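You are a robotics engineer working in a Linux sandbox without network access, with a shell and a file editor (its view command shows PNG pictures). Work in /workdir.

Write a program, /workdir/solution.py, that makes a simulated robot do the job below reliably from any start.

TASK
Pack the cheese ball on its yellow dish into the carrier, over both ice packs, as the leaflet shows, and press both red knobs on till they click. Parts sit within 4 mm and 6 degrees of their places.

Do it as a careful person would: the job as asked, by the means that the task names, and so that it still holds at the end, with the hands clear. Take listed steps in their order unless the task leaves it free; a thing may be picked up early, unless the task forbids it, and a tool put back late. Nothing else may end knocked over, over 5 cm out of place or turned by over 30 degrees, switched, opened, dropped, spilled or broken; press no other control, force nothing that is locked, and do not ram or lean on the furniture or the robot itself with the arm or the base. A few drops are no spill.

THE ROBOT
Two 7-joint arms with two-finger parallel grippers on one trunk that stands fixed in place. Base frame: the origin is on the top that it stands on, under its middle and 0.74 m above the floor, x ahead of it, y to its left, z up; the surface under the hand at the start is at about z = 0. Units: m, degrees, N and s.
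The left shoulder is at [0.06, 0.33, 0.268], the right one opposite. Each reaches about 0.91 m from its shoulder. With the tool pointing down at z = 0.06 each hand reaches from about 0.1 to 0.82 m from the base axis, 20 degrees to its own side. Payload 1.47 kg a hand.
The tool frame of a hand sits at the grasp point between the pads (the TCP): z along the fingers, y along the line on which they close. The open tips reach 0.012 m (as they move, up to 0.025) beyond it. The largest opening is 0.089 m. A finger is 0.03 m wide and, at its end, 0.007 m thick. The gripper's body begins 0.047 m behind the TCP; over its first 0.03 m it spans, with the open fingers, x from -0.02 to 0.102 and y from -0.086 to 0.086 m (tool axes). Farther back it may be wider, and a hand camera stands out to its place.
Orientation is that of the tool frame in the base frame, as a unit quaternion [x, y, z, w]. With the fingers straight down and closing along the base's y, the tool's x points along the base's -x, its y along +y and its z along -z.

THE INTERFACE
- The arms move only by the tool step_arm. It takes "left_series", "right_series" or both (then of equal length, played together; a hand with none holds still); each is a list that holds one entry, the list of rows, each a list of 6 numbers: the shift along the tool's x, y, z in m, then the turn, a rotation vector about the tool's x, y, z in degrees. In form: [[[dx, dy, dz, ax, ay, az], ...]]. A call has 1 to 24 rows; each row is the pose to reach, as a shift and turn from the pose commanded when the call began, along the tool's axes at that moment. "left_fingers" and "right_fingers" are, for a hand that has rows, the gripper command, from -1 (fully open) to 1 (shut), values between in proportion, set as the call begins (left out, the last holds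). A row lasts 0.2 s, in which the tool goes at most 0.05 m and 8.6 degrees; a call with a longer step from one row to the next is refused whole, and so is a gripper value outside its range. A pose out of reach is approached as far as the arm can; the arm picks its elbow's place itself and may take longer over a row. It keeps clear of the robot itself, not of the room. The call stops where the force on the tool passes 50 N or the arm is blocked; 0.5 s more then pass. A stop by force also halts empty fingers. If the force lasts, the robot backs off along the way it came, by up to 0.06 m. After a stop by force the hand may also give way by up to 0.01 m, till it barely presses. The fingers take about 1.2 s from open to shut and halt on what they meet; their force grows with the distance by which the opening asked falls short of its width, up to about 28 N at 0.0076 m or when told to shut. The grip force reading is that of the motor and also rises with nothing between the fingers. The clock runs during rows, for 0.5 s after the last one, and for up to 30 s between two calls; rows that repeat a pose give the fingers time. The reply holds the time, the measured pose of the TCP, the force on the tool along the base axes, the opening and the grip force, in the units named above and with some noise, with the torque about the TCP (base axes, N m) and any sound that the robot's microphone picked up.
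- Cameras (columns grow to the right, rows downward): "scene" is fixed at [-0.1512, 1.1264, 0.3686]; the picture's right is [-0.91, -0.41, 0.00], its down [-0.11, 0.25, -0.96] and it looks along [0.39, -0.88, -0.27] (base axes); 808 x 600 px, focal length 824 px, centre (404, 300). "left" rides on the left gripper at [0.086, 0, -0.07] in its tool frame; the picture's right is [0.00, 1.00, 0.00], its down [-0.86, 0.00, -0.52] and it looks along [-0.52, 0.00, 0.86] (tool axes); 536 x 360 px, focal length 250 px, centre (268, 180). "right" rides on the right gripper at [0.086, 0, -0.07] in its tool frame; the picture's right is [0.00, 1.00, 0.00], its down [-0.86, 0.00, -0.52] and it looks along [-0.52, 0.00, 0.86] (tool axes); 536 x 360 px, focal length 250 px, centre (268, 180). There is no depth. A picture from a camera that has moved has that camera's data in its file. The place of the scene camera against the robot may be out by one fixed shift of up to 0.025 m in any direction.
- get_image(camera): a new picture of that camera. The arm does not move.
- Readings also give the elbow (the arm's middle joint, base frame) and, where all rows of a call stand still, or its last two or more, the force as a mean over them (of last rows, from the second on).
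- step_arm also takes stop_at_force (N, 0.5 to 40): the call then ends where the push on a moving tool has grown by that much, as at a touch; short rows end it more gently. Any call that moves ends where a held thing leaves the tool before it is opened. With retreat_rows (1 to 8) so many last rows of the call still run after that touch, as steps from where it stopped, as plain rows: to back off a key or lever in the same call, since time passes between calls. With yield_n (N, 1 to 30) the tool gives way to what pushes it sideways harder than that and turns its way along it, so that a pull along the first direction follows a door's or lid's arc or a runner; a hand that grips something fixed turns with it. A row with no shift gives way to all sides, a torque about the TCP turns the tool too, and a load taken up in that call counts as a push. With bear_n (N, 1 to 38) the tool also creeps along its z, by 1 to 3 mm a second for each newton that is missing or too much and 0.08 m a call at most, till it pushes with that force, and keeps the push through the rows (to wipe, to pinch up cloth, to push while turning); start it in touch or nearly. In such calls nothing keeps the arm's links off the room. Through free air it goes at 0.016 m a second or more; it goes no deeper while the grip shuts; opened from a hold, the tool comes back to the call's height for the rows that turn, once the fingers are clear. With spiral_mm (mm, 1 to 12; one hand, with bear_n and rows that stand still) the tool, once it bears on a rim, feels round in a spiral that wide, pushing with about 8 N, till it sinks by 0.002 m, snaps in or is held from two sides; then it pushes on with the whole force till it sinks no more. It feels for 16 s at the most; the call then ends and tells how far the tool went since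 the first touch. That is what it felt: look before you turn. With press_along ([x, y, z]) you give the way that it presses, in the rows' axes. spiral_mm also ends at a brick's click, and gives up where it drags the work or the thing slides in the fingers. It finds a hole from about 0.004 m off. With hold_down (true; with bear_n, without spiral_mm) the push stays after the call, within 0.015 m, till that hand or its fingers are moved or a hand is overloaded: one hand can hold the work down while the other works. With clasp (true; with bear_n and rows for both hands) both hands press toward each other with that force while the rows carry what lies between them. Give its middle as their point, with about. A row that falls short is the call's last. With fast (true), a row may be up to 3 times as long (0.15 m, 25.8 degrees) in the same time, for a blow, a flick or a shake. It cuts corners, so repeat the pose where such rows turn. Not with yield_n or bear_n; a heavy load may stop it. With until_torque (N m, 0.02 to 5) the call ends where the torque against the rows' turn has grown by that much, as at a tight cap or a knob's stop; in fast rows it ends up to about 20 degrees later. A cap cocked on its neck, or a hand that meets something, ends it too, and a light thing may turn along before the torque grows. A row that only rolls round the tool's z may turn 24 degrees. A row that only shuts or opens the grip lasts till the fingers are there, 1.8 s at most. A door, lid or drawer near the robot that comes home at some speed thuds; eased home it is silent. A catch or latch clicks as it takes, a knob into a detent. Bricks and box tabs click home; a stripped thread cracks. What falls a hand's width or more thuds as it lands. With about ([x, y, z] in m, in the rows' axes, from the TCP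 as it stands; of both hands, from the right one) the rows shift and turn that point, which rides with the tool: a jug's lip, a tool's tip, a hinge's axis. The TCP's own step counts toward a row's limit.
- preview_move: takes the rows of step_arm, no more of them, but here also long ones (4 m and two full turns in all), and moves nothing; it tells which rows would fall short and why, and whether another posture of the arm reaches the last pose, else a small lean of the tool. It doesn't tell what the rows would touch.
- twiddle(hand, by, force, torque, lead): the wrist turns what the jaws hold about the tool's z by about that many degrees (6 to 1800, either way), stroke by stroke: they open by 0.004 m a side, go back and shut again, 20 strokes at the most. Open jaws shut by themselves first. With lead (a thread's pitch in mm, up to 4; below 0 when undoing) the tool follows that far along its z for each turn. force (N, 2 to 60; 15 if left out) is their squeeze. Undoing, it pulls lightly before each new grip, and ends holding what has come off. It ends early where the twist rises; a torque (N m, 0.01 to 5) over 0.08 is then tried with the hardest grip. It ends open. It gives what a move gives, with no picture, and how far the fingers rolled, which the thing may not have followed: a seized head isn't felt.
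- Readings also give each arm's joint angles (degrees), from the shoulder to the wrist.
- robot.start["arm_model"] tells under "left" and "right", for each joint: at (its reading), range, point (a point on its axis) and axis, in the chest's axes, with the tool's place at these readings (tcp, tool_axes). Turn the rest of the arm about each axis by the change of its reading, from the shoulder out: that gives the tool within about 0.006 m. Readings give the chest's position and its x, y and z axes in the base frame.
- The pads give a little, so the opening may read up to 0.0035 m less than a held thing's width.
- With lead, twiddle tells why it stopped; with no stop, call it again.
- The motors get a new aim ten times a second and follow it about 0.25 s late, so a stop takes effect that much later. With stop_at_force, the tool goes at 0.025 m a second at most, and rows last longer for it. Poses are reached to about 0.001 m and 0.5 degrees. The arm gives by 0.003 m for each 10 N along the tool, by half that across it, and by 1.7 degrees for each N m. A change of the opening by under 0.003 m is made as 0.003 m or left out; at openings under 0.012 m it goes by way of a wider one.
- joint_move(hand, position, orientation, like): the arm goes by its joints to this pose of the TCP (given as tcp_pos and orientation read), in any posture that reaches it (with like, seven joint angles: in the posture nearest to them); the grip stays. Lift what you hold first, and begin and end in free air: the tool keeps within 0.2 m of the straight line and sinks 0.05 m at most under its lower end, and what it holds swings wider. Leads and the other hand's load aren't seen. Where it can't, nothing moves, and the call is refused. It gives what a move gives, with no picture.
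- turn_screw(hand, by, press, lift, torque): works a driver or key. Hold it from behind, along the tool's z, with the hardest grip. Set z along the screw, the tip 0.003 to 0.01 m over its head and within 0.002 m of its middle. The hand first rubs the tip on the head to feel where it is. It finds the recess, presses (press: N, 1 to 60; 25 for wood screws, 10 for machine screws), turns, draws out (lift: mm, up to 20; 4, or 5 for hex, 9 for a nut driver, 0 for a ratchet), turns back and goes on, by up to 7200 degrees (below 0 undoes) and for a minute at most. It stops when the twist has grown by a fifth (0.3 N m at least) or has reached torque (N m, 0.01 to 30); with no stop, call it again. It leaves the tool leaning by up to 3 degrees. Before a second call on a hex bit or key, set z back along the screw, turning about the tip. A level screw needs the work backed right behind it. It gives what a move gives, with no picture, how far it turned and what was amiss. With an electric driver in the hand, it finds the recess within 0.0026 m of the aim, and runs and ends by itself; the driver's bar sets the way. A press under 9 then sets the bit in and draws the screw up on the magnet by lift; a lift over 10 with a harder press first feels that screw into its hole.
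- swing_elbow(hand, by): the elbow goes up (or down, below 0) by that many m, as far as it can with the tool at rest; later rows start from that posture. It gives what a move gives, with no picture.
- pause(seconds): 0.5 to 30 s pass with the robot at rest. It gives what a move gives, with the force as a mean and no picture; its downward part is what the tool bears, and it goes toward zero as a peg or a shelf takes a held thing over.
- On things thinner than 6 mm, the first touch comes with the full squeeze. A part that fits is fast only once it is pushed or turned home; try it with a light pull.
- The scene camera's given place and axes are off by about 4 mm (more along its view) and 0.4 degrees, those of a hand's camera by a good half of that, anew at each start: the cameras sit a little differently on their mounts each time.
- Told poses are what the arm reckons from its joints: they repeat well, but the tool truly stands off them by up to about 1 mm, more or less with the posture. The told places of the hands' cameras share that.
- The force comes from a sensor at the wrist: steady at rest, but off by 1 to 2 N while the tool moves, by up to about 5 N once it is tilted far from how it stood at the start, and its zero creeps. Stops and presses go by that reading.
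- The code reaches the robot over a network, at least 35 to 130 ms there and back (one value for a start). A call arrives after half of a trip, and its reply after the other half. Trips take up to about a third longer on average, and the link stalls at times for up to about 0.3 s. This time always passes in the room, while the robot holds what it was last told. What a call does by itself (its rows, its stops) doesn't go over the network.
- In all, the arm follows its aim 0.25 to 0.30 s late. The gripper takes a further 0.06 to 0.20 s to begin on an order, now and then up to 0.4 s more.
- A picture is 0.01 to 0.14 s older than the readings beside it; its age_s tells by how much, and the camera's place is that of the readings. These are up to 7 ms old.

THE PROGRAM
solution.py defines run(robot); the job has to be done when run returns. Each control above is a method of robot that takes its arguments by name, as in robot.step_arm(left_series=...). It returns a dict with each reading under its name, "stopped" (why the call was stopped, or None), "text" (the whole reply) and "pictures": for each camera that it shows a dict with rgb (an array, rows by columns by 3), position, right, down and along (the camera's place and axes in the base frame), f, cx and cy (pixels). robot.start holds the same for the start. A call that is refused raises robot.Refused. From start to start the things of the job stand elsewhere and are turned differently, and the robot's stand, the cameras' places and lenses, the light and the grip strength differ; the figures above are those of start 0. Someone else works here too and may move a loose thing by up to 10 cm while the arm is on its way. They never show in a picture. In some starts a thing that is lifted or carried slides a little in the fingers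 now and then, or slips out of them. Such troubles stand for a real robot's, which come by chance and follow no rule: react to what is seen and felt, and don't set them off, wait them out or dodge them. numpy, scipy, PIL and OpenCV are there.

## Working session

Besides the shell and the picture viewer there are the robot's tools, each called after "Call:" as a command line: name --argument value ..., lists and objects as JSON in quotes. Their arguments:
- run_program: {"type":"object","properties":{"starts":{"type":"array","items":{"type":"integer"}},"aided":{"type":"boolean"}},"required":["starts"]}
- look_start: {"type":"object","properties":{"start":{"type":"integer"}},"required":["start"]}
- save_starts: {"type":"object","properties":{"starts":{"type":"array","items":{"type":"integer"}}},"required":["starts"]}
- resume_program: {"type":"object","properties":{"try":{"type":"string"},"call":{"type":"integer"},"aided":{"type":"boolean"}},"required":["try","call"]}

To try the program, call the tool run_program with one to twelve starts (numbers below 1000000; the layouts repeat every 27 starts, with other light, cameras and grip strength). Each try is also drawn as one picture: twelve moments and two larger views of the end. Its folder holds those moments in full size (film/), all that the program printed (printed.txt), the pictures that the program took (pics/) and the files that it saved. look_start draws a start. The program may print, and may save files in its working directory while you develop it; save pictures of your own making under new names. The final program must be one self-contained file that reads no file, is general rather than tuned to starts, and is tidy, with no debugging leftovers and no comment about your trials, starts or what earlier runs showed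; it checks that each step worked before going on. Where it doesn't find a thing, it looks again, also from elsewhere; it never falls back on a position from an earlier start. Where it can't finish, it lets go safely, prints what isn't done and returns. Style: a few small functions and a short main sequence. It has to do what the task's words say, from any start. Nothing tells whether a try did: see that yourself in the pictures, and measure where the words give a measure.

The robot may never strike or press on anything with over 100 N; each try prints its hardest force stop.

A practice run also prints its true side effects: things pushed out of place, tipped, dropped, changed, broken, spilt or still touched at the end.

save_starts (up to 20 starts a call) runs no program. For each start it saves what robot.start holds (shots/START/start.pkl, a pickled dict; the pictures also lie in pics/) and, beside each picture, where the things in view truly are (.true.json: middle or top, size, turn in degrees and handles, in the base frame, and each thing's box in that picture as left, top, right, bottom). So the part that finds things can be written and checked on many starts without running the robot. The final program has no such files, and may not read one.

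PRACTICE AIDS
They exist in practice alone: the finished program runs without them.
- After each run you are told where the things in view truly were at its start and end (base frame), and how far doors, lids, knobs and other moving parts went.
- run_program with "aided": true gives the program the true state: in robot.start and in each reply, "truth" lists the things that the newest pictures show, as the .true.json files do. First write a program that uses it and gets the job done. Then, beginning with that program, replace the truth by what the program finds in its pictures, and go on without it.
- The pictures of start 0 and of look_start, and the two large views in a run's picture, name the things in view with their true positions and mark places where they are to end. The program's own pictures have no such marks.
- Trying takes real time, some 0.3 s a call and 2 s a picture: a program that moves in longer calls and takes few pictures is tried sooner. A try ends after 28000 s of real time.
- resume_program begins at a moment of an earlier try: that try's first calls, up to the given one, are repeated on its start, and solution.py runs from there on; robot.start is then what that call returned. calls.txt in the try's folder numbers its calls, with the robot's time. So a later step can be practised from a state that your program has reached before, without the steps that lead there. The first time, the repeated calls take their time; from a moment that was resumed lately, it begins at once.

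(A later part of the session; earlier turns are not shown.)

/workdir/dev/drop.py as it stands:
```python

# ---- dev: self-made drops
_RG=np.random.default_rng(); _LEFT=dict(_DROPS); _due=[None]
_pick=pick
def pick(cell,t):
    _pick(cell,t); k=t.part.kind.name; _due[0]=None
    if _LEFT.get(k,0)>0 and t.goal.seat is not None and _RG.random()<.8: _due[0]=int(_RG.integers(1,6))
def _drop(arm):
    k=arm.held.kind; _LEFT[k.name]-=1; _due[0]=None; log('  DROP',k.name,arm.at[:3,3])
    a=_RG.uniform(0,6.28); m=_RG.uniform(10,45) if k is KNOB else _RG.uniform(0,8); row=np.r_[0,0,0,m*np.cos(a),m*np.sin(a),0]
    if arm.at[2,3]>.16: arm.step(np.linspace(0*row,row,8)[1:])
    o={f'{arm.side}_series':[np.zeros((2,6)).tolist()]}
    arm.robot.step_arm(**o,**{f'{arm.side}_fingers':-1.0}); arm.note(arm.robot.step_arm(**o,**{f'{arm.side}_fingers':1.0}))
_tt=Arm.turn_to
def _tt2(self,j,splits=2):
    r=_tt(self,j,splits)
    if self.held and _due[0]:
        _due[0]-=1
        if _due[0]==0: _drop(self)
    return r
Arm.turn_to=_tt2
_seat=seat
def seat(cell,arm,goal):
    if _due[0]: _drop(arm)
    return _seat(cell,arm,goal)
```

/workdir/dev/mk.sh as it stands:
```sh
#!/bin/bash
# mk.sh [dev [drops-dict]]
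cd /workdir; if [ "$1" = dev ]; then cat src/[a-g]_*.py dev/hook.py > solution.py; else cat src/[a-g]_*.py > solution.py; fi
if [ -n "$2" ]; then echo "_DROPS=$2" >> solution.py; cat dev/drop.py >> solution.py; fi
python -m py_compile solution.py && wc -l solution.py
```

```bash
cd /workdir; cat src/e_see.py src/f_cell.py
```

```text
# ---------------------------------------------------------------- seeing

# For each colour: the mix of R, G and B that shows its edges, its hue and how far that may be off.
COLOURS = {"teal": ((-1, .5, .5), 186, 11), "blue": ((-1, 0, 1), 209, 11),
           "red": ((1, -.5, -.5), 3, 10), "yellow": ((.5, .5, -1), 44, 7)}
# Faint tints, which have no hue to go by: the dome's clear wall, and teal that is seen through it.
TINTS = {"clear": (-1, 0, 1), "misty": (-1, 2, -1)}
# How far a pose may be expected to be off: shifts in m, then turns in rad.
CAMERA_SPREAD = np.array([.002, .002, .002, .004, .004, .004])
ANYWHERE = np.array([.03, .03, .0003, .001, .001, .3])
RESTING = np.array([.008, .008, .0003, .001, .001, .02])
ASKEW = np.array([.01, .01, .003, .03, .03, .1])
TUMBLED = np.array([.03, .03, .02, .2, .2, .3])
IN_HAND = np.array([.002, .0003, .0007, .005, .012, .005])
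SLIDING = np.array([.0015, .0003, .006, .005, .08, .005])
FIXED = np.full(6, 1e-6)
MOUNT = pose(.0857, 0, -.0705, yaw=90, roll=-31.12)      # a hand camera in its tool's frame
TABLE_WIDTH = 1.18
CELL = .004
GRID = np.moveaxis(np.mgrid[-.1:.9:CELL, -.9:.9:CELL, 0:1], 0, -1)[:, :, 0]


def finger_blocks(opening):
    side, tip = opening / 2, tip_reach(opening)
    finger = [*block((-.0165, .0165), (side - .002, side + .010), [tip + .002]),
              *block((-.0165, .0165), (side - .002, side + .016), [tip - .055])]
    knuckle = block((-.021, .021), (side - .008, side + .04), (tip - .048, -.065))
    return [np.array(corners) * (1, s, 1) for corners in (finger, knuckle) for s in (1, -1)]


def sample(image, pixels, border=0):
    x, y = np.float32(pixels[..., 0]), np.float32(pixels[..., 1])
    return cv2.remap(image, x, y, cv2.INTER_LINEAR, borderValue=border)


class View:
    """A white-balanced picture with its camera, and the fingers that hide part of it."""

    def __init__(self, picture, arm):
        rgb = picture["rgb"].astype(np.float32) + 1
        _, saturation, value = cv2.split(cv2.cvtColor(rgb / 256, cv2.COLOR_RGB2HSV))
        grey = rgb[(saturation < .3) & (value > .25)]
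        if len(grey):
            rgb /= np.median(grey / grey.mean(1, keepdims=True), 0)
        self.rgb, self.side, self.tool, self.layers = cv2.GaussianBlur(rgb, (0, 0), .7), arm.side, arm.at, {}
        self.focal, self.centre = picture["f"], np.array([picture["cx"], picture["cy"]]) - .5
        self.camera, self.error = arm.at @ MOUNT, np.zeros(6)
        self.hidden = np.zeros(rgb.shape[:2], np.uint8)
        self.cover(finger_blocks(arm.opening), arm.at)

    def pixels(self, points):
        """Pixels of points that are given in the camera's frame."""
        return self.centre + self.focal * points[..., :2] / np.maximum(points[..., 2:], .005)

    def hide(self, part):
        self.cover([corners for _, corners in part.kind.pieces], part.frame)

    def cover(self, blocks, frame):
        for corners in blocks:
            hull = cv2.convexHull(self.pixels(carry(inv(self.camera) @ frame, corners)).astype(np.int32))
            cv2.fillConvexPoly(self.hidden, hull, 1)
            cv2.polylines(self.hidden, [hull], True, 1, 5)

    def layer(self, colour):
        """A picture that is high on this colour, and the mask of the pixels that have it."""
        if colour not in self.layers:
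            if colour in COLOURS:
                mix, wanted, slack = COLOURS[colour]
                hue, saturation, value = cv2.split(cv2.cvtColor(self.rgb / 256, cv2.COLOR_RGB2HSV))
                mask = (np.abs(wrap(hue - wanted)) < slack) & (saturation > .3) & (value > .06)
                self.layers[colour] = self.rgb @ np.float32(mix) / 150, mask.astype(np.float32)
            elif colour in TINTS:
                self.layers[colour] = cv2.GaussianBlur(self.rgb @ np.float32(TINTS[colour]), (0, 0), 1.2) / 30, None
            else:
                self.layers[colour] = np.log(self.rgb[..., :2].sum(2) + 20) * (-1 if colour == "hole" else 1), None
        return self.layers[colour]

    def slopes_on(self, colour, height):
        """A colour's sharp edges on a level plane as gradients of like strength; NaN out of sight."""
        image, mask = self.layer(colour)
        spots = self.pixels(carry(inv(self.camera), GRID + (0, 0, height)))
        flat = sample(image if mask is None else mask, spots, np.nan)
        flat[sample(self.hidden, spots, 1) > 0] = np.nan
        slopes = np.array(np.gradient(flat))
        if mask is None:
            slopes -= [cv2.medianBlur(np.nan_to_num(slope), 5) for slope in slopes]
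        return slopes / (np.hypot(*slopes) + (.04 if mask is None else .2))


def edge_map(views, colour, height):
    slopes = np.array([view.slopes_on(colour, height) for view in views])
    return np.nansum(slopes, 0) / np.sqrt(np.maximum(np.isfinite(slopes).sum(0), 1))


def outline(view, pieces):
    """Visible points on the outlines of pieces in the camera's frame: (colour, points, pixels, normals)."""
    hulls = []
    for colour, corners in pieces:
        spots = view.pixels(corners)
        order = cv2.convexHull(spots.astype(np.float32), returnPoints=False).ravel()
        if colour == "hole":        # one sees through it only where its two rims overlap
            order = (order + len(corners) // 2) % len(corners)
        sides = np.roll(spots[order], -1, 0) - spots[order]
        lengths = np.linalg.norm(sides, axis=1) + 1e-9
        normals = np.c_[sides[:, 1], -sides[:, 0]] / lengths[:, None]
        if corners[:, 2].min() > .02 and len(order) > 2:
            hulls.append((colour, corners[order], np.sum(spots[order] * normals, 1), lengths, normals))
    for hull in hulls:
        colour, corners, _, lengths, normals = hull
        along = np.interp(np.arange(1, lengths.sum(), 2.5), np.r_[0, lengths.cumsum()], np.arange(len(lengths) + 1))
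        side, share = along.astype(int), (along % 1)[:, None]
        points = corners[side] * (1 - share) + np.roll(corners, -1, 0)[side] * share
        spots, normals = view.pixels(points), normals[side]
        seen = np.all((spots > 3) & (spots < np.array(view.hidden.shape[::-1]) - 4), 1) & (colour != "cover")
        seen[seen] = view.hidden[spots[seen, 1].astype(int), spots[seen, 0].astype(int)] == 0
        for other in hulls:
            if other is not hull and other[0] in (colour, "cover"):
                outside = ((spots + 2 * normals) @ other[4].T - other[2]).max(1)
                seen &= outside > (3 if other[0] == "cover" else 0)
        if seen.any():
            yield colour, points[seen], spots[seen], normals[seen]


def edge_offsets(view, colour, spots, normals, reach):
    """How far along each normal the colour ends, in pixels; NaN where it shows no edge."""
    steps = np.arange(-reach - 3, reach + 4)
    lines = spots[:, None] + steps[:, None] * normals[:, None]
    image, mask = view.layer(colour)
    profile = sample(image, lines, np.nan)
    fall = np.nan_to_num(profile[:, 1:-3] - profile[:, 3:-1])
    merit = fall * np.exp(-.5 * (steps[2:-2] / reach) ** 2) * (sample(view.hidden, lines, 1)[:, 2:-2] == 0)
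    if mask is not None:
        share = sample(mask, lines)
        merit *= share[:, :-4] - share[:, 4:] > .4
    best = merit[:, 1:-1].argmax(1) + 1
    before, peak, after, chosen = (a[np.arange(len(spots)), best + k]
                                   for a, k in ((fall, -1), (fall, 0), (fall, 1), (merit, 0)))
    fine = np.clip((after - before) / np.maximum(4 * peak - 2 * before - 2 * after, 1e-6), -1, 1)
    return np.where((chosen > 0) & (peak > .035), steps[2:-2][best] + fine, np.nan)


def edge_equations(view, error, part, change, screens, reach):
    """For points on a part's outline: how far their edges lie off, and how they move with camera and part."""
    room = inv(view.camera @ nudge(error))
    pivot = room @ (view.tool if part.held else pose()) @ part.pivot() @ nudge(change)
    placed = pivot @ inv(part.pivot()) @ part.frame
    pieces = [(colour, carry(placed, corners)) for colour, corners in part.kind.pieces]
    for screen in screens:
        placed = room @ (view.tool @ screen.frame if screen.held else screen.frame)
        pieces += [("cover", carry(placed, corners)) for colour, corners in screen.kind.pieces if colour != "clear"]
    for colour, points, spots, normals in outline(view, pieces):
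        pull = view.focal / points[:, 2:] * np.c_[normals, -np.sum(normals * points[:, :2], 1) / points[:, 2]]
        yield (edge_offsets(view, colour, spots, normals, reach), -np.c_[pull, np.cross(points, pull)],
               np.c_[pull @ pivot[:3, :3], np.cross(points - pivot[:3, 3], pull) @ pivot[:3, :3]])


def fit(views, spreads, screens=(), reaches=(10, 6, 3, 2), mount=CAMERA_SPREAD):
    """Moves parts (the keys of spreads) till their outlines lie on the edges in the views.

    The errors of the cameras' places are found along with them. Screens are parts that may hide
    the others, foremost first. Returns for each part the share of its outline that lies on an edge,
    along its ends or along its sides, whichever is less.
    """
    slots = {key: slice(6 * i, 6 * i + 6) for i, key in enumerate([*spreads, "left", "right"])}
    spread = np.concatenate([*spreads.values(), mount, mount])
    values = np.zeros(len(spread))
    for reach in reaches:
        misses, slopes, owners = [np.zeros(0)], [np.zeros((0, len(values)))], []
        for part, view in ((part, view) for part in spreads for view in (views[-1:] if part.held else views)):
            before = list(itertools.takewhile(lambda screen: screen is not part, screens))
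            for miss, by_camera, by_part in edge_equations(view, values[slots[view.side]], part,
                                                           values[slots[part]], before, reach):
                misses.append(miss)
                slopes.append(np.zeros((len(miss), len(values))))
                slopes[-1][:, slots[part]], slopes[-1][:, slots[view.side]] = by_part, by_camera
                owners += [part] * len(miss)
        misses, slopes = np.nan_to_num(np.concatenate(misses), nan=1e4), np.vstack(slopes)
        step = np.zeros(len(values))
        for scale in np.geomspace(reach, max(reach / 5, .6), 5):
            weights = .2 / (1 + ((misses - slopes @ step) / scale) ** 2) ** 2
            step = np.linalg.solve(slopes.T @ (slopes * weights[:, None]) + np.diag(spread ** -2),
                                   slopes.T @ (weights * misses) - values / spread ** 2)
        values = values + step
    for view in views:
        view.error = values[slots[view.side]]
    shares = {}
    for part in spreads:
        part.frame = part.pivot() @ nudge(values[slots[part]]) @ inv(part.pivot()) @ part.frame
        own = np.array([owner is part for owner in owners], bool)
        hits = np.abs(misses - slopes @ step)[own] < 1.3
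        ends = np.argmax(np.abs(slopes[own, slots[part]][:, :2]), 1) == 0
        shares[part] = min(hits.sum() / (12 if part.kind is KNOB else 50),
                           *((hits[side].sum() + 3) / (side.sum() + 3) for side in (ends, ~ends)))
    return shares


def guesses(views, kind, count, allowed, height=0.0):
    """Level poses at this height at which the footprint of a part matches the views best."""
    colour = kind.pieces[0][0]
    field = edge_map(views, colour, height + kind.level)
    bulge = cv2.GaussianBlur(-np.gradient(field[0], axis=0) - np.gradient(field[1], axis=1), (0, 0), 1)
    footprint = [corners[np.abs(corners[:, 2] - kind.level) < .05] for name, corners in kind.pieces if name == colour]
    yaws = {20: [0], 180: range(0, 180, 5), 360: range(-12, 13, 3)}[kind.period]
    half = int(np.linalg.norm(np.vstack(footprint)[:, :2], axis=1).max() / CELL) + 2
    scores = []
    for yaw in yaws:
        stamp = np.zeros((2 * half + 1,) * 2, np.float32)
        for corners in footprint:
            spots = (carry(pose(yaw=yaw), corners)[:, 1::-1] / CELL + half) * 16
            cv2.fillConvexPoly(stamp, cv2.convexHull(spots.astype(np.int32)), 1, shift=4)
        scores.append(cv2.filter2D(bulge, -1, stamp, borderType=cv2.BORDER_CONSTANT))
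    best, turned = np.max(scores, 0), np.argmax(scores, 0)
    peaks = np.argwhere((best == cv2.dilate(best, np.ones((9, 9)))) & (best > .4))
    frames = (pose(*GRID[i, j, :2], height, yaws[turned[i, j]])
              for i, j in sorted(peaks, key=lambda peak: -best[tuple(peak)]))
    return list(itertools.islice(filter(allowed, frames), count))


def detect(views, kind, count, allowed):
    """Up to so many parts of this kind that show on the table, the clearest first."""
    shares = {}
    for frame in guesses(views, kind, 6, allowed):
        shares.update(fit(views, {Part(kind, frame): ANYWHERE}))
    found, least = [], .02 if kind is KNOB else .045
    for part in sorted(shares, key=shares.get, reverse=True):
        if shares[part] > .42 and all(apart(part.frame, other.frame) > least for other in found):
            found.append(part)
    return found[:count]


def attitudes(kind, askew):
    """The poses from which to try how a part lies, as seen from where it would stand upright."""
    if kind is KNOB or not askew:
        return [pose(yaw=yaw) @ rest for rest in kind.rests
                for yaw in range(0, 360, 45 if 45 < tilt_of(rest) < 135 else 360)]
    return [pose(z=kind.level, pitch=pitch, roll=roll) @ pose(z=-kind.level)
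            for pitch, roll in ((0, 0), (15, 0), (-15, 0), (0, 18), (0, -18))]


def identify(views, kind, allowed):
    """The part of this kind that shows best in close views, however it lies, in a list that may be empty."""
    shares = {}
    for height in (0, .005, .025, .045, .065) if views else ():
        for frame, attitude in itertools.product(guesses(views, kind, 3, allowed, height), attitudes(kind, height > 0)):
            part = Part(kind, frame @ attitude, askew=height > 0)
            spread = {part: TUMBLED if part.askew else ANYWHERE}
            share = fit(views, spread, (), (20, 14, 10, 6))[part] > .08 and fit(views, spread)[part]
            if share > .42 and allowed(part.middle()) and (part.middle()[2, 3] > kind.level + .005) == part.askew:
                shares[part] = share - .1 * part.askew
    return sorted(shares, key=shares.get)[-1:]


def table_edges(views):
    """Where the table top ends, as dark lines show it: its far edge, and its right and left edges."""
    def darkness(slope):
        return maximum_filter1d(np.maximum(np.convolve(slope, [1, 1, 0, -1, -1], "same"), 0), 3)
    slopes = edge_map(views, "white", 0)
    xs, ys, width = GRID[:, 0, 0], GRID[0, :, 1], round(TABLE_WIDTH / CELL)
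    lines = darkness(slopes[1, (xs > 0) & (xs < .65)].mean(0))
    right = np.argmax(lines[:-width] * lines[width:] * (ys[:-width] < -.42) * (ys[width:] > .35))
    lines = darkness(slopes[0, :, right:right + width].mean(1))
    return xs[np.argmax(lines * (xs > .6))], ys[right], ys[right + width]


# ---------------------------------------------------------------- the workplace

TABLE = box((-9, 9), (-9, 9), (-1, 0))
POLE = np.vstack([beads((0, 0, 0), (0, 0, .06), .045), beads((-.07, 0, .09), (.04, 0, .09), .025),
                  beads((0, 0, .1), (-.14, 0, .65), .022)])
GLANCE = PARKED - (0, 0, 0, 0, 0, 22, 0)
# Further places from which the right hand can look; the left hand takes their mirror images.
LOOKOUTS = [pose(.35, -.15, .42, 90) @ DOWN, pose(.3, -.45, .42, 135) @ DOWN, pose(.4, -.25, .35, 0) @ DOWN]


def furniture(far, right, left):
    """The walls beyond two of the table's edges, and the counter with the microwave beside the third."""
    return [box((far, 9), (-9, 9), (-1, 9)), box((-9, 9), (-9, right), (-1, 9)),
            box((far - .63, 9), (left - .02, 9), (-1, .17)), box((far - .54, 9), (left + .1, 9), (0, .47))]


def of_kind(kind, parts):
    return [part for part in parts if part.kind is kind]


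class Cell:
    """The arms, the room, and what is known of the parts."""

    def __init__(self, robot):
        self.arms = [Arm(robot, side) for side in ("left", "right")]
        self.room, self.edges, self.leaflet, self.base, self.loose = [], None, None, None, []
        # The seats that are still to be filled and those that are, as parts in the base's frame.
        self.todo, self.packed = [Part(kind, seat) for kind in ORDER for seat in kind.seats], []
        self.clicks = 0

    def contents(self):
        return [Part(seat.kind, self.base.frame @ seat.frame) for seat in self.packed]

    def seat_of(self, part, play=.004):
        """The free seat in which a part sits, or None."""
        for seat, frame in itertools.product(of_kind(part.kind, self.todo), part.twins()):
            home = self.base.frame @ seat.frame
            shift, angle = gap(raised(frame, np.clip(home[2, 3] - frame[2, 3], 0, .01)), home)
            if shift < play and angle < (30 if part.kind is KNOB else 5):
                return seat
        return None

    def space(self, arm, part=None, at_base=False):
        """What an arm has to keep clear of; its fingers may go to the part and to the base that it works on."""
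        carrier = [self.base] + self.contents() if self.base else []
        work = (carrier if at_base else []) + [other for other in self.loose if other is part]
        rest = [other for other in carrier + self.loose if other not in work]
        other = self.arms[arm is self.arms[0]]
        return dict(solid=self.room + [b for each in rest for b in each.boxes()],
                    work=[TABLE] + [b for each in work for b in each.boxes()],
                    robot=np.vstack([POLE, *other.spheres(other.joints)]))

    def on_table(self, frame, margin=0.0):
        far, right, left = self.edges
        return margin - .06 < frame[0, 3] < far - margin and right + margin < frame[1, 3] < left - margin

    def park(self):
        for arm in self.arms:
            arm.travel([PARKED], self.space(arm))

    def overviews(self):
        """Parks both arms and yields ever more pictures of the table."""
        self.park()
        views = []
        for arm in self.arms:
            if arm.opening < WIDE_OPEN - .005:
                arm.set_fingers(WIDE_OPEN)
            for posture in (GLANCE, PARKED):
                arm.swing(posture)
                views.append(arm.look())
        yield views
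        for lookout in LOOKOUTS:
            for arm in self.arms:
                cost, run = arm.station([arm.mirror @ lookout @ arm.mirror], self.space(arm))
                if cost < 1:
                    arm.travel(run, self.space(arm))
                    views.append(arm.look())
                    self.park()
            yield views

    def find_room(self, views):
        """Finds the leaflet and the table's edges, once; tells whether they are known."""
        self.leaflet = self.leaflet or next(iter(detect(views, LEAFLET, 1, lambda frame: True)), None)
        if self.leaflet:
            for view in views:
                view.hide(self.leaflet)
            self.edges = self.edges or table_edges(views)
            self.room = furniture(*self.edges) + self.leaflet.boxes()
        return bool(self.leaflet)

    def find_base(self, views):
        found = detect(views, CLOSED if of_kind(DOME, self.packed) else BASE, 1, self.on_table)
        if found and self.base:
            self.base.frame = min(found[0].twins(), key=lambda frame: gap(frame, self.base.frame)[1])
        elif found:
            self.base = found[0]
        return bool(found)

    def find_loose(self, views):
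        """Finds the parts that are still to be packed; tells whether all of them show."""
        for view, part in itertools.product(views, [self.base, *self.contents()]):
            view.hide(part)
        self.loose = [part for kind in ORDER if of_kind(kind, self.todo)
                      for part in detect(views, kind, len(of_kind(kind, self.todo)), self.on_table)]
        return len(self.loose) == len(self.todo)

    def survey(self, thorough=False):
        """Finds the room, the base and the loose parts, looking from more places while some do not show."""
        for views in itertools.islice(self.overviews(), thorough, None):
            views = copy.deepcopy(views)
            if self.find_room(views):
                shows = self.find_base(views)
                if self.base and self.find_loose(views) and shows:
                    return
        if not self.base:
            raise Trouble("the carrier's base is nowhere to be seen")

    def close_views(self, kind, place):
        """Pictures of a place from close by and from up to three sides, by the arm that gets there best."""
        top, stands = kind.beads(pose())[:, 2].max(), []
        for arm, yaw, height in itertools.product(self.arms, range(0, 360, 30), (.09, .15, .22)):
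            tool = pose(*place[:2, 3], top + height, yaw) @ DOWN @ pose(x=.02)
            cost, run = arm.station([tool, arm.top_of(tool)], self.space(arm))
            if cost < np.inf:
                stands.append((cost + 9 * height, arm, yaw, run))
        stands.sort(key=lambda stand: stand[0])
        views, yaws = [], []
        for cost, arm, yaw, run in stands:
            if len(views) == 3 or cost > stands[0][0] + 1.8:
                break
            if arm is stands[0][1] and all(abs(wrap(yaw - other)) > 45 for other in yaws):
                arm.travel(run[::-1], self.space(arm))
                views.append(arm.look())
                views[-1].hide(self.leaflet)
                yaws.append(yaw)
        self.park()
        return views

    def search(self, kind, places):
        """Looks closely how the parts of a kind lie: where they seem to be, else at these places or on the base."""
        seen, found, visited, count = of_kind(kind, self.loose), [], [], len(of_kind(kind, self.todo))

        def new(frame):
            return all(apart(frame, part.middle()) > .02 for part in found + of_kind(kind, self.contents()))

        for place in [part.frame for part in seen] + places + [self.base.frame]:
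            if len(found) < count and new(place) and all(apart(place, other) > .02 for other in visited):
                visited.append(place)
                found += identify(self.close_views(kind, place), kind,
                                  lambda frame: new(frame) and apart(frame, place) < .16)
        found += [part for part in seen if new(part.middle())]
        self.loose = [part for part in self.loose if part not in seen] + found[:count]

    def free_spots(self, kind):
        """Poses on the table where a part could be set down, the roomiest and most central first."""
        obstacles = self.space(self.arms[0])["solid"] + [box((-9, .15), (-9, 9), (-1, 1))]
        spots = []
        for x, y, yaw in itertools.product(np.arange(.2, .55, .04), np.arange(-.5, .51, .04),
                                           range(0, kind.period, 45)):
            room = box_distance(kind.beads(pose(x, y, 0, yaw))[:, :3], obstacles).min()
            if room > .025 and self.on_table(pose(x, y), .12):
                spots.append((abs(y) - 4 * min(room, .1), x, y, yaw))
        return [pose(x, y, 0, yaw) for _, x, y, yaw in sorted(spots)]
```

```bash
cd /workdir; cat src/g_job.py; cat dev/hook.py
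```

```text
# ---------------------------------------------------------------- planning

NEAR = .03      # the height over a part, or over its place, from which the last look is taken
SNUG = .012     # the play between the fingers and a part that lies close to something else


@dataclass
class Berth:
    """Where a part is taken up or put down, with the postures at cruising height and just above it."""
    cost: float
    frame: np.ndarray = None
    postures: np.ndarray = None
    seat: np.ndarray = None     # the same frame as seen from the base, if it is a seat
    opening: float = 0.0


@dataclass
class Transfer:
    cost: float
    arm: Arm
    part: Part
    hold: np.ndarray
    source: Berth
    goal: Berth


def vantage(tool, kind):
    """The pose over a seat from which the base is seen well."""
    return pose(*kind.back * tool[:2, 0], kind.lift) @ tool


def berth(arm, kind, hold, places, space, opening):
    """The one of these places (frame, seat) at which the arm stands best with this hold."""
    best, load = Berth(np.inf), kind.beads(inv(hold))
    tips = block((-.015, .015), (-opening / 2, opening / 2), [tip_reach(kind.width)])
    for frame, seat in places:
        tool = frame @ hold
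        if tilt_of(tool) < 110 or abs(tool[2, 1]) > .6 or carry(tool, tips)[:, 2].min() < 0:
            continue
        hover = raised(tool, kind.lift) if seat is None else vantage(tool, kind)
        cost, run = arm.station([tool, hover, arm.top_of(hover, load)], space, opening)
        if cost + 3 * abs(tool[2, 1]) < best.cost:
            best = Berth(cost + 3 * abs(tool[2, 1]), frame, run[:0:-1], seat, opening)
    return best


def source_of(cell, arm, part, hold):
    """Where the arm stands best to take up a part with this hold, its fingers well open if there is room."""
    if part.held:
        return Berth(0 if arm.held is part else np.inf)
    places, kind = [(frame, None) for frame in part.twins()], part.kind
    for extra, opening, at_base in [(0, kind.ajar, False), (1, kind.width + SNUG, False)] + [
            (5, kind.width + kind.slack, True)] * part.askew:
        source = berth(arm, kind, hold, places, cell.space(arm, part, at_base), opening)
        if source.cost < np.inf:
            return replace(source, cost=source.cost + extra)
    return Berth(np.inf)


def ways_to_take(cell, parts):
    """The ways in which one of these parts can be taken up, as transfers without a goal, the plainest first."""
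    ways = [(cost, arm, part, hold) for part in parts for arm in cell.arms
            for cost, hold in ([(0, inv(part.frame))] if part.held else part.kind.holds())]
    for cost, arm, part, hold in sorted(ways, key=lambda way: way[0]):
        yield cost, Transfer(cost, arm, part, hold, source_of(cell, arm, part, hold), None)


def cheapest(cell, ways, places):
    """The easiest transfer to one of these places, or None."""
    best = None
    for least, way in ways:
        if best and least > best.cost:
            break
        if way.source.cost < np.inf:
            kind, space = way.part.kind, cell.space(way.arm, way.part, at_base=places[0][1] is not None)
            goal = berth(way.arm, kind, way.hold, places, space, kind.width + kind.slack)
            cost = least + way.source.cost + goal.cost
            if cost < (best.cost if best else np.inf):
                best = replace(way, cost=cost, goal=goal)
    return best


def plan(cell, parts, by_table=False):
    """The next transfer: to a seat, or else to a spot on the table from which the part can get on."""
    kind = parts[0].kind
    seats = [(cell.base.frame @ seat.frame @ pose(yaw=yaw), seat.frame @ pose(yaw=yaw))
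             for seat in of_kind(kind, cell.todo) for yaw in kind.turns]
    ready = [part for part in parts if part.held or (tilt_of(part.frame) < 45 and not part.askew)]
    direct = None if by_table else cheapest(cell, ways_to_take(cell, ready), seats)
    if direct:
        return direct
    ways = list(ways_to_take(cell, parts))
    for rest, spot in itertools.product(kind.rests[:2], cell.free_spots(kind)[:30]):
        level = [(frame, None) for frame in Part(kind, spot).twins()]
        transfer = cheapest(cell, ways, [(frame @ rest, None) for frame, _ in level])
        onward = seats if rest is kind.rests[0] else level
        if transfer and cheapest(cell, ways_to_take(cell, [Part(kind, transfer.goal.frame)]), onward):
            return transfer
    raise Trouble(f"the {kind.name} cannot be brought to its place")


# ---------------------------------------------------------------- handling

# Where a part is tried in turn, beside where its seat was seen, if it does not go down.
HOPS = [(0, 0), (.002, 0), (-.002, 0), (.001, .0017), (-.001, -.0017), (-.001, .0017), (.001, -.0017),
        (.004, 0), (-.004, 0)]


def follow(views, spreads, screens=()):
    """Corrects the poses of parts from close by, and checks that they are about where they were."""
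    before = {part: part.frame for part in spreads}
    shares = fit(views[-1:], spreads, screens, (22, 14, 8, 5, 3, 2))
    for part in spreads:
        if shares[part] < .25 or gap(part.frame, before[part])[0] > .025:
            part.frame = before[part]
            raise Trouble(f"the {part.kind.name} is not where it was")
    if len(views) > 1:
        fit(views, spreads, screens, (4, 3, 2))


def note_grip(arm):
    """Finds how a part sits in the fingers, and notes that for later."""
    view = arm.look()
    fit([view], {arm.held: IN_HAND}, (), (16, 8, 4, 2))
    arm.gripped, arm.mount = arm.held.frame, MOUNT @ nudge(view.error)


def check_grip(arm):
    """Takes a picture and finds the held part's new pose if it has slid or swung in the fingers."""
    view, part, shares = arm.look(), arm.held, {}
    steady = copy.copy(view)
    steady.camera = view.tool @ arm.mount
    pivot = Part(part.kind, arm.gripped, held=True).pivot()
    for drop, swing in itertools.product((0, .008), (0,) if part.kind is KNOB else (0, -7, 7, -15, 15, -25, 25)):
        slid = Part(part.kind, pivot @ pose(z=-drop, pitch=swing) @ inv(pivot) @ arm.gripped, held=True)
        shares[slid] = fit([steady], {slid: SLIDING}, (), (12, 8, 4, 2), FIXED)[slid] - .1 * bool(drop or swing)
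    best = max(shares, key=shares.get).frame
    shift, angle = gap(best, arm.gripped)
    part.frame = best if shift > .0015 or angle > 2 else arm.gripped
    return view


def leeway(arms, part):
    """The shift that takes a part off the foot of an arm, if it lies against one."""
    for arm in arms:
        away = part.kind.beads(part.frame)[:, :2] - arm.root[:2, 3]
        away = away[np.linalg.norm(away, axis=1).argmin()]
        if np.linalg.norm(away) < .085:
            return pose(*.012 * away / np.linalg.norm(away))
    return pose()


def pick(cell, transfer):
    """Takes a part up, by sight, and checks that the fingers have it."""
    arm, part, hold, kind = transfer.arm, transfer.part, transfer.hold, transfer.part.kind
    part.frame, views = transfer.source.frame, []
    arm.set_fingers(transfer.source.opening)
    arm.travel(transfer.source.postures, cell.space(arm, part))
    for height in (kind.lift, NEAR):
        views.append(arm.look())
        follow(views, {part: ASKEW if part.askew else RESTING})
        tool = part.frame @ hold
        near = pose(*-NEAR * tool[2, 1] * tool[:3, 1]) @ raised(tool, NEAR)
        if height > NEAR:
            arm.glide(raised(near, height - NEAR), near)
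    if not arm.glide(near, tool, stride=.005, stop_at_force=8) or gap(arm.at, tool)[0] < .002:
        arm.set_fingers(0)
    if abs(arm.opening - kind.width) > .003:
        arm.set_fingers(transfer.source.opening)
        arm.glide(raised(tool, kind.lift))
        raise Trouble(f"the fingers missed the {kind.name}")
    away = leeway(cell.arms, part) @ arm.at
    cell.loose.remove(part)
    arm.held, part.frame, part.held = part, inv(hold), True
    note_grip(arm)
    arm.glide(raised(away, .003), raised(away, kind.lift), stride=.008)


def bring(cell, transfer):
    """Carries the held part over its goal; if it has swung in the fingers, the goal is chosen anew."""
    arm, part = transfer.arm, transfer.part
    for _ in range(3):
        arm.travel(transfer.goal.postures, cell.space(arm, at_base=transfer.goal.seat is not None))
        check_grip(arm)
        if gap(part.frame, inv(transfer.hold))[1] < 6:
            return transfer.goal
        transfer = plan(cell, [part], by_table=transfer.goal.seat is None)
    raise Trouble(f"the {part.kind.name} keeps moving in the fingers")


def height_over(arm, frame):
    return (arm.at @ arm.held.frame - frame)[2, 3]


def lower(arm, frame, start=NEAR):
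    """Lowers the held part to this frame till it touches."""
    tool = frame @ inv(arm.held.frame)
    arm.glide(raised(tool, start), raised(tool, -.01), stride=.002, stop_at_force=5)


def sink(arm, frame):
    """Lowers the held part into its seat, trying a little to each side if it does not go down."""
    start = NEAR
    for hop in HOPS:
        lower(arm, frame @ pose(*hop), start)
        if height_over(arm, frame) < .004:
            return True
        start = height_over(arm, frame) + .005
        arm.glide(raised(arm.at, .005))
    return False


def thread(arm, frame):
    """Lowers the held knob onto its pin, feeling for the pin if it does not go on at once."""
    lower(arm, frame)
    for way in (dict(yield_n=1), dict(spiral_mm=4)):
        if height_over(arm, frame) > .006:
            arm.bear(8, 15, **way)
    return height_over(arm, frame) < .006


def release(arm):
    kind = arm.let_go().kind
    arm.glide(raised(arm.at, kind.lift), vantage(arm.at, kind), stride=.008)


def seat(cell, arm, goal):
    """Brings the held part down into its seat, by sight and by feel, and tells whether it went home."""
    part, base, views = arm.held, Part(GUIDE, cell.base.frame), []
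    for height in (part.kind.lift, NEAR):
        views.append(check_grip(arm))
        follow(views, {part: IN_HAND, base: RESTING}, [part])
        tool = base.frame @ goal.seat @ inv(part.frame)
        if height > NEAR:
            arm.glide(raised(tool, height), raised(tool, NEAR), stop_at_force=5)
    cell.base.frame, arm.heard = base.frame, ""
    if (thread if part.kind is KNOB else sink)(arm, base.frame @ goal.seat):
        return True
    arm.glide(raised(arm.at, .02), raised(tool, part.kind.lift), vantage(tool, part.kind))
    return False


def press(arm):
    """Presses straight down, harder each time, and tells whether a click was heard."""
    for force in (12, 24, 37):
        if "snap" in arm.heard or "click" in arm.heard:
            return True
        arm.bear(force)
    return "snap" in arm.heard or "click" in arm.heard


def fasten(arm):
    """Presses the held knob on and lets it go; if it has not clicked, presses on its head. Tells whether it did."""
    knob, clicked = arm.held, press(arm)
    release(arm)
    if not clicked:
        head = pose(*carry(knob.frame, (0, 0, .022)), yaw_of(arm.at @ DOWN)) @ DOWN @ pose(z=-tip_reach(0))
        arm.set_fingers(0)
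        arm.glide(raised(head, .02), raised(head, -.005), stride=.002, stop_at_force=5)
        clicked = press(arm)
        arm.glide(raised(arm.at, KNOB.lift))
    return clicked


def place(cell, transfer):
    """Puts the held part where the transfer leads, and books it as packed once it is seen or heard to be."""
    arm, part, kind, goal = transfer.arm, transfer.part, transfer.part.kind, bring(cell, transfer)
    if goal.seat is None:
        lower(arm, goal.frame)
        release(arm)
        cell.loose.append(part)
        return
    if not any(seat(cell, arm, goal) for _ in range(2)):
        raise Trouble(f"the {kind.name} does not go home")
    if kind is KNOB:
        cell.clicks += fasten(arm)
        part.frame = cell.base.frame @ goal.seat
    else:
        release(arm)
        base, part.frame = Part(GUIDE, cell.base.frame), cell.base.frame @ goal.seat
        follow([arm.look()], {part: ASKEW, base: RESTING}, [part])
        cell.base.frame = base.frame
    filled = cell.seat_of(part, play=.006 if kind is DOME else .004)
    if not filled:
        raise Trouble(f"the {kind.name} sits off its place")
    cell.todo.remove(filled)
    cell.packed.append(filled)


def put_aside(cell):
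    """Sets a part that is still held down on the table."""
    for arm in cell.arms:
        if arm.held:
            place(cell, plan(cell, [arm.held], by_table=True))


def pack(cell, kind):
    """Packs the parts of one kind; after a mishap it starts afresh, with a closer look at how they lie."""
    parts, mishaps = [], 0
    for _ in range(16):
        try:
            put_aside(cell)
            cell.survey(thorough=mishaps > 3)
            if mishaps or not of_kind(kind, cell.loose):
                cell.search(kind, [part.frame for part in parts])
            parts = of_kind(kind, cell.loose) or parts
            if of_kind(kind, cell.loose):
                transfer = plan(cell, [part for part in parts if part.askew] or parts)
                pick(cell, transfer)
                place(cell, transfer)
            elif of_kind(kind, cell.todo):
                raise Trouble(f"the {kind.name} is nowhere to be seen")
        except Trouble as trouble:
            print(f"Trying again: {trouble}.")
            mishaps += 1
        if not of_kind(kind, cell.todo):
            return
    raise Trouble(f"the {kind.name} could not be packed")


def withdraw(cell):
    """Sets down what is still held and parks the arms."""
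    for arm in cell.arms:
        try:
            try:
                put_aside(cell)
            except Trouble:
                if arm.held:
                    arm.glide(raised(arm.at, -arm.at[2, 3]), stop_at_force=5)
                    release(arm)
            arm.travel([PARKED], cell.space(arm))
        except Trouble as trouble:
            print(f"Could not park: {trouble}.")


def run(robot):
    cell = Cell(robot)
    try:
        for kind in ORDER:
            pack(cell, kind)
        print("The carrier is packed;", "both knobs have clicked." if cell.clicks == 2 else "a knob has not clicked.")
    except Trouble as trouble:
        print(f"Giving up: {trouble}. Not packed: {', '.join(seat.kind.name for seat in cell.todo)}.")
    withdraw(cell)

# ---- dev hooks
import pickle as _pk, traceback as _tb
_LOG=open('log.txt','w')
def log(*a):
    print(*a,file=_LOG); _LOG.flush()
np.set_printoptions(precision=4,suppress=True,linewidth=200)
_KN={'carrier base':'base','ice pack':'ice pack','carrier shelf':'shelf','cheese ball dish':'dish','carrier dome':'dome','locking knob':'knob','leaflet':'leaflet'}
_MID={'base':.0305,'ice pack':.011,'shelf':.018,'dish':.047,'dome':.068,'knob':.011}
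class Spy:
    def __init__(s,robot): s._r=robot; s.start=robot.start; s.Refused=robot.Refused; s.n=0; s.shots=[]; s.fits=[]; s.slides=[]; s.idents=[]; s.last=robot.start; s.truth=None
    def __getattr__(s,name):
        f=getattr(s._r,name)
        def g(**k):
            s.n+=1
            try: r=f(**k)
            except s.Refused as e:
                log(s.n,name,'REFUSED',e,{a:b for a,b in k.items() if 'series' not in a}); raise
            side=k.get('hand') or k.get('camera') or ('left' if 'left_series' in k else 'right')
            if name=='get_image':
                log(s.n,name,side,'shot',len(s.shots)); s.truth=r.get('truth')
                s.shots.append(dict(n=s.n,side=side,pic=dict(r['pictures'][side]),truth=r.get('truth'),rd={a:b for a,b in s.last.items() if a not in('pictures','text','truth','arm_model')}))
                return r
            s.last=r
            if name=='pause': return r
            extra=[l[:110] for l in r['text'].split('\n') if not l.startswith(('hardest','stops so','left_','right_','clock','chest','left joints','right joints','head pan','truth'))]
            dq=np.abs(np.array(k['like'])-r[side+'_joint angles']).max().round(1) if 'like' in k else ''
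            if 'like' in k:
                e=[chain(np.array(q,float))[3][0] for q in (k['like'],r[side+'_joint angles'])]; dq=f"{dq} de {1000*np.linalg.norm(e[0]-e[1]):.0f}"
            log(s.n,f"{r['clock']:.1f}",name[:4],side[0],r[side+'_tcp_pos'],*(('q',np.round(r[side+'_joint angles']).astype(int).tolist(),dq) if 'like' in k else ()),'F',r[side+'_wrist_force'],*(('M',r[side+'_wrist_torque'],'w',r[side+'_gripper_width'],r[side+'_finger_force']) if 'like' not in k else ()),{a:(round(b,3) if isinstance(b,float) else b) for a,b in k.items() if a not in('left_series','right_series','hand','position','orientation','like','press_along')} or '',extra or '')
            return r
        return g
    def dump(s):
        for sh in s.shots: sh['pic']['rgb']=cv2.imencode('.png',sh['pic']['rgb'])[1]
        _pk.dump((s.shots,s.fits),open('shots.pkl','wb')); _pk.dump(s.slides,open('slides.pkl','wb')); _pk.dump(s.idents,open('idents.pkl','wb'))
_SPY=None
def _err(part,tool):
    fr=tool@part.frame if part.held else part.frame
    T=[t for t in _SPY.truth or () if _KN.get(t['name'])==part.kind.name]
    if not T: return ''
    c=carry(fr,(0,0,_MID[part.kind.name])); t=min(T,key=lambda t:np.linalg.norm(c-t['centre']))
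    return f"err {np.round(1000*(c-t['centre']),1)} yaw {wrap(yaw_of(fr)-t['yaw'],180) if part.kind is not KNOB else 0:.1f} tilt {np.degrees(np.arccos(min(fr[2,2],1))):.1f}/{t.get('tilt')}"
_look=Arm.look
def _look2(self):
    v=_look(self); v.shot=len(_SPY.shots)-1; return v
Arm.look=_look2
_fit,_follow=fit,follow
def follow(views,spreads,screens=()):
    global fit
    def f2(views,spreads,screens=(),*a,**k):
        b={p:p.frame for p in spreads}; sh=_fit(views,spreads,screens,*a,**k)
        _SPY.fits.append(dict(shots=[v.shot for v in views],parts=[(p.kind.name,b[p],p.frame,p.held) for p in spreads]))
        for p in spreads:
            d=inv(b[p])@p.frame
            log(f"  FIT{len(_SPY.fits)-1} {p.kind.name}{' held' if p.held else ''} share {sh[p]:.2f} moved {np.round(1000*d[:3,3],1)} {np.round(Rotation.from_matrix(d[:3,:3]).as_rotvec(degrees=True),1)}",_err(p,views[-1].tool))
        return sh
    fit=f2
    try: return _follow(views,spreads,screens)
    finally: fit=_fit
_cg,_ng=check_grip,note_grip
def _rel(shot,tool,part):
    sh=_SPY.shots[shot]; T=[t for t in sh['truth'] or () if _KN.get(t['name'])==part.kind.name]
    if not T: return None
    c=carry(tool@part.frame,(0,0,_MID[part.kind.name])); t=min(T,key=lambda t:np.linalg.norm(c-t['centre']))
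    return carry(inv(tool),t['centre']),t.get('tilt')
def note_grip(arm):
    _ng(arm); arm.first=len(_SPY.shots)-1; arm.r0=_rel(arm.first,arm.at,arm.held)
def check_grip(arm):
    part=arm.held; b=part.frame; view=_cg(arm)
    r0,r1=arm.r0,_rel(view.shot,view.tool,part)
    _SPY.slides.append(dict(first=arm.first,shot=view.shot,kind=part.kind.name,gripped=arm.gripped,before=b,after=part.frame))
    ts=r0 and r1 and np.linalg.norm(r1[0]-r0[0])>.0025
    if ts or part.frame is not arm.gripped:
        d=gap(part.frame,arm.gripped); log('  SLID',part.kind.name,f'{1000*d[0]:.1f}mm {d[1]:.1f}deg shot',view.shot,'TRUE' if ts else '',np.round(1000*(r1[0]-r0[0]),1) if r0 and r1 else '','after',_err(part,view.tool))
    return view
_id=identify
def identify(views,kind,allowed):
    r=_id(views,kind,allowed); _SPY.idents.append(dict(shots=[v.shot for v in views],kind=kind.name))
    log('  IDENT',kind.name,[v.shot for v in views],[(np.round(p.frame[:3,3],3).tolist(),p.askew,_err(p,None)) for p in r]); return r
_lower=lower
def lower(arm,frame,*a,**k):
    _lower(arm,frame,*a,**k); log(f'  LOWER {arm.held.kind.name} above {1000*height_over(arm,frame):.1f}')
_thread=thread
def thread(arm,frame):
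    r=_thread(arm,frame); log(f'  THREAD above {1000*height_over(arm,frame):.1f}',np.round(1000*(arm.at@arm.held.frame-frame)[:2,3],1)); return r
_plan=plan
def plan(cell,*a,**k):
    log('  SURVEY',[(p.kind.name,*np.round(p.frame[:2,3],3).tolist(),round(yaw_of(p.frame))) for p in [cell.base]+cell.loose],np.round(cell.edges,3) if len(cell.todo)==7 else '')
    t=_plan(cell,*a,**k); log('=====',t.part.kind.name,t.arm.side,'cost',round(t.cost,2),'lean',round(np.degrees(np.arctan2(t.hold[2,0],-t.hold[2,2]))),'x',round(t.hold[0,3],3),'open',t.source.opening,'TO TABLE' if t.goal.seat is None else ''); return t
_print=print
def print(*a,**k):
    _print(*a,**k)
    if not k: _print('!!',*a,file=_LOG)
_run=run
def run(robot):
    global _SPY
    _SPY=Spy(robot)
    try: _run(_SPY)
    except Exception: log('!!',_tb.format_exc()); raise
    finally: _SPY.dump()
```

```bash
cd /workdir; bash dev/mk.sh dev; cat dev/t6.py | head -50; (time timeout 550 python dev/t6.py 0 5 9 14 2>&1 | tail -40)
```

```text
1463 solution.py
# offline feasibility of all plans and routes
exec(open('dev/sv.py').read())
import time
class FR:
    class Refused(Exception): pass
    def __init__(s,k): s.start=pickle.load(open(f'shots/{k}/start.pkl','rb'))
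EDG={}
for k in map(int,sys.argv[1:]) if sys.argv[1:] else range(27):
    t0=time.time(); V,th=survey(k); T=truthparts(th); cell=Cell(FR(k)); cell.find_room(copy.deepcopy(V))
    cell.base=[p for p in T if p.kind is BASE][0]; cell.loose=[p for p in T if p.kind in ORDER]
    n=[0]
    import os
    if os.environ.get('JIG'):
        rg=np.random.default_rng(k+int(os.environ['JIG']))
        for p in cell.loose+[cell.base]:
            for _ in range(30):
                an=rg.uniform(0,6.28); r=rg.uniform(.05,.1); f=pose(r*np.cos(an),r*np.sin(an))@p.frame@pose(yaw=rg.uniform(-20,20))
                b=p.kind.beads(f); obs=cell.room+[x for q in cell.loose+[cell.base] if q is not p for x in q.boxes()]
                if box_distance(b[:,:3],obs).min()>.015 and b[:,0].min()>-.03 and min(np.hypot(b[:,0]-x,b[:,1]-y).min() for x,y in((.06,.33),(.06,-.33),(0,0)))>.08: p.frame=f; break
    for a in cell.arms:
        def swing(g,a=a): n[0]+=1; a.joints=g; a.at=a.tool(g)
        a.swing=swing; a.swing(PARKED)
    out=[]
    try:
      while cell.todo:
        tr=plan(cell,of_kind(cell.todo[0].kind,cell.loose)); a=tr.arm; p=tr.part; n[0]=0
        a.opening=p.kind.ajar; a.travel(tr.source.postures,cell.space(a,p)); cell.loose.remove(p); a.held=p; p.frame=inv(tr.hold); p.held=True; a.opening=p.kind.width
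        a.travel(tr.goal.postures,cell.space(a,at_base=tr.goal.seat is not None)); a.held=None; p.held=False
        if tr.goal.seat is None: p.frame=tr.goal.frame; cell.loose.append(p)
        else: p.frame=tr.goal.frame; s=cell.seat_of(p); cell.todo.remove(s); cell.packed.append(s)
        a.travel([PARKED],cell.space(a))
        out.append(f"{p.kind.name[-4:]}{'>T' if tr.goal.seat is None else ''}:{a.side[0]}{np.degrees(np.arcsin(tr.hold[2,0])):.0f}/{tr.cost:.1f}/{n[0]-9}")
    except Trouble as e: out.append('!!! '+str(e))
    print(k,' '.join(out),f'{time.time()-t0:.0f}s',flush=True)
0 pack:r-10/0.8/0 pack:l-10/1.0/-1 helf:r-0/0.3/-1 dish:r-20/1.0/-1 dome:l10/0.1/-1 knob:l-10/0.7/-1 knob:r-20/1.8/1 13s
5 pack:l-0/0.1/-1 pack:r-0/1.1/-1 helf:r-0/0.1/-1 dish:l-10/0.6/1 dome:l10/0.1/-1 knob:r-10/0.7/-1 knob:l-20/1.4/0 5s
9 pack:r-0/0.1/-1 pack:r10/1.6/0 helf:r-0/0.1/0 dish:r-10/0.6/-1 dome:l10/0.0/-1 knob:l-10/0.7/0 knob:l-10/0.8/0 6s
14 pack:r-0/0.2/-1 pack:l-0/2.2/-1 helf:r-0/0.1/-1 dish:l-10/0.6/-1 dome:l10/0.1/-1 knob:r-10/0.7/-1 knob:r-20/1.3/-1 7s
real	0m30.960s
user	0m30.581s
sys	0m0.591s
```

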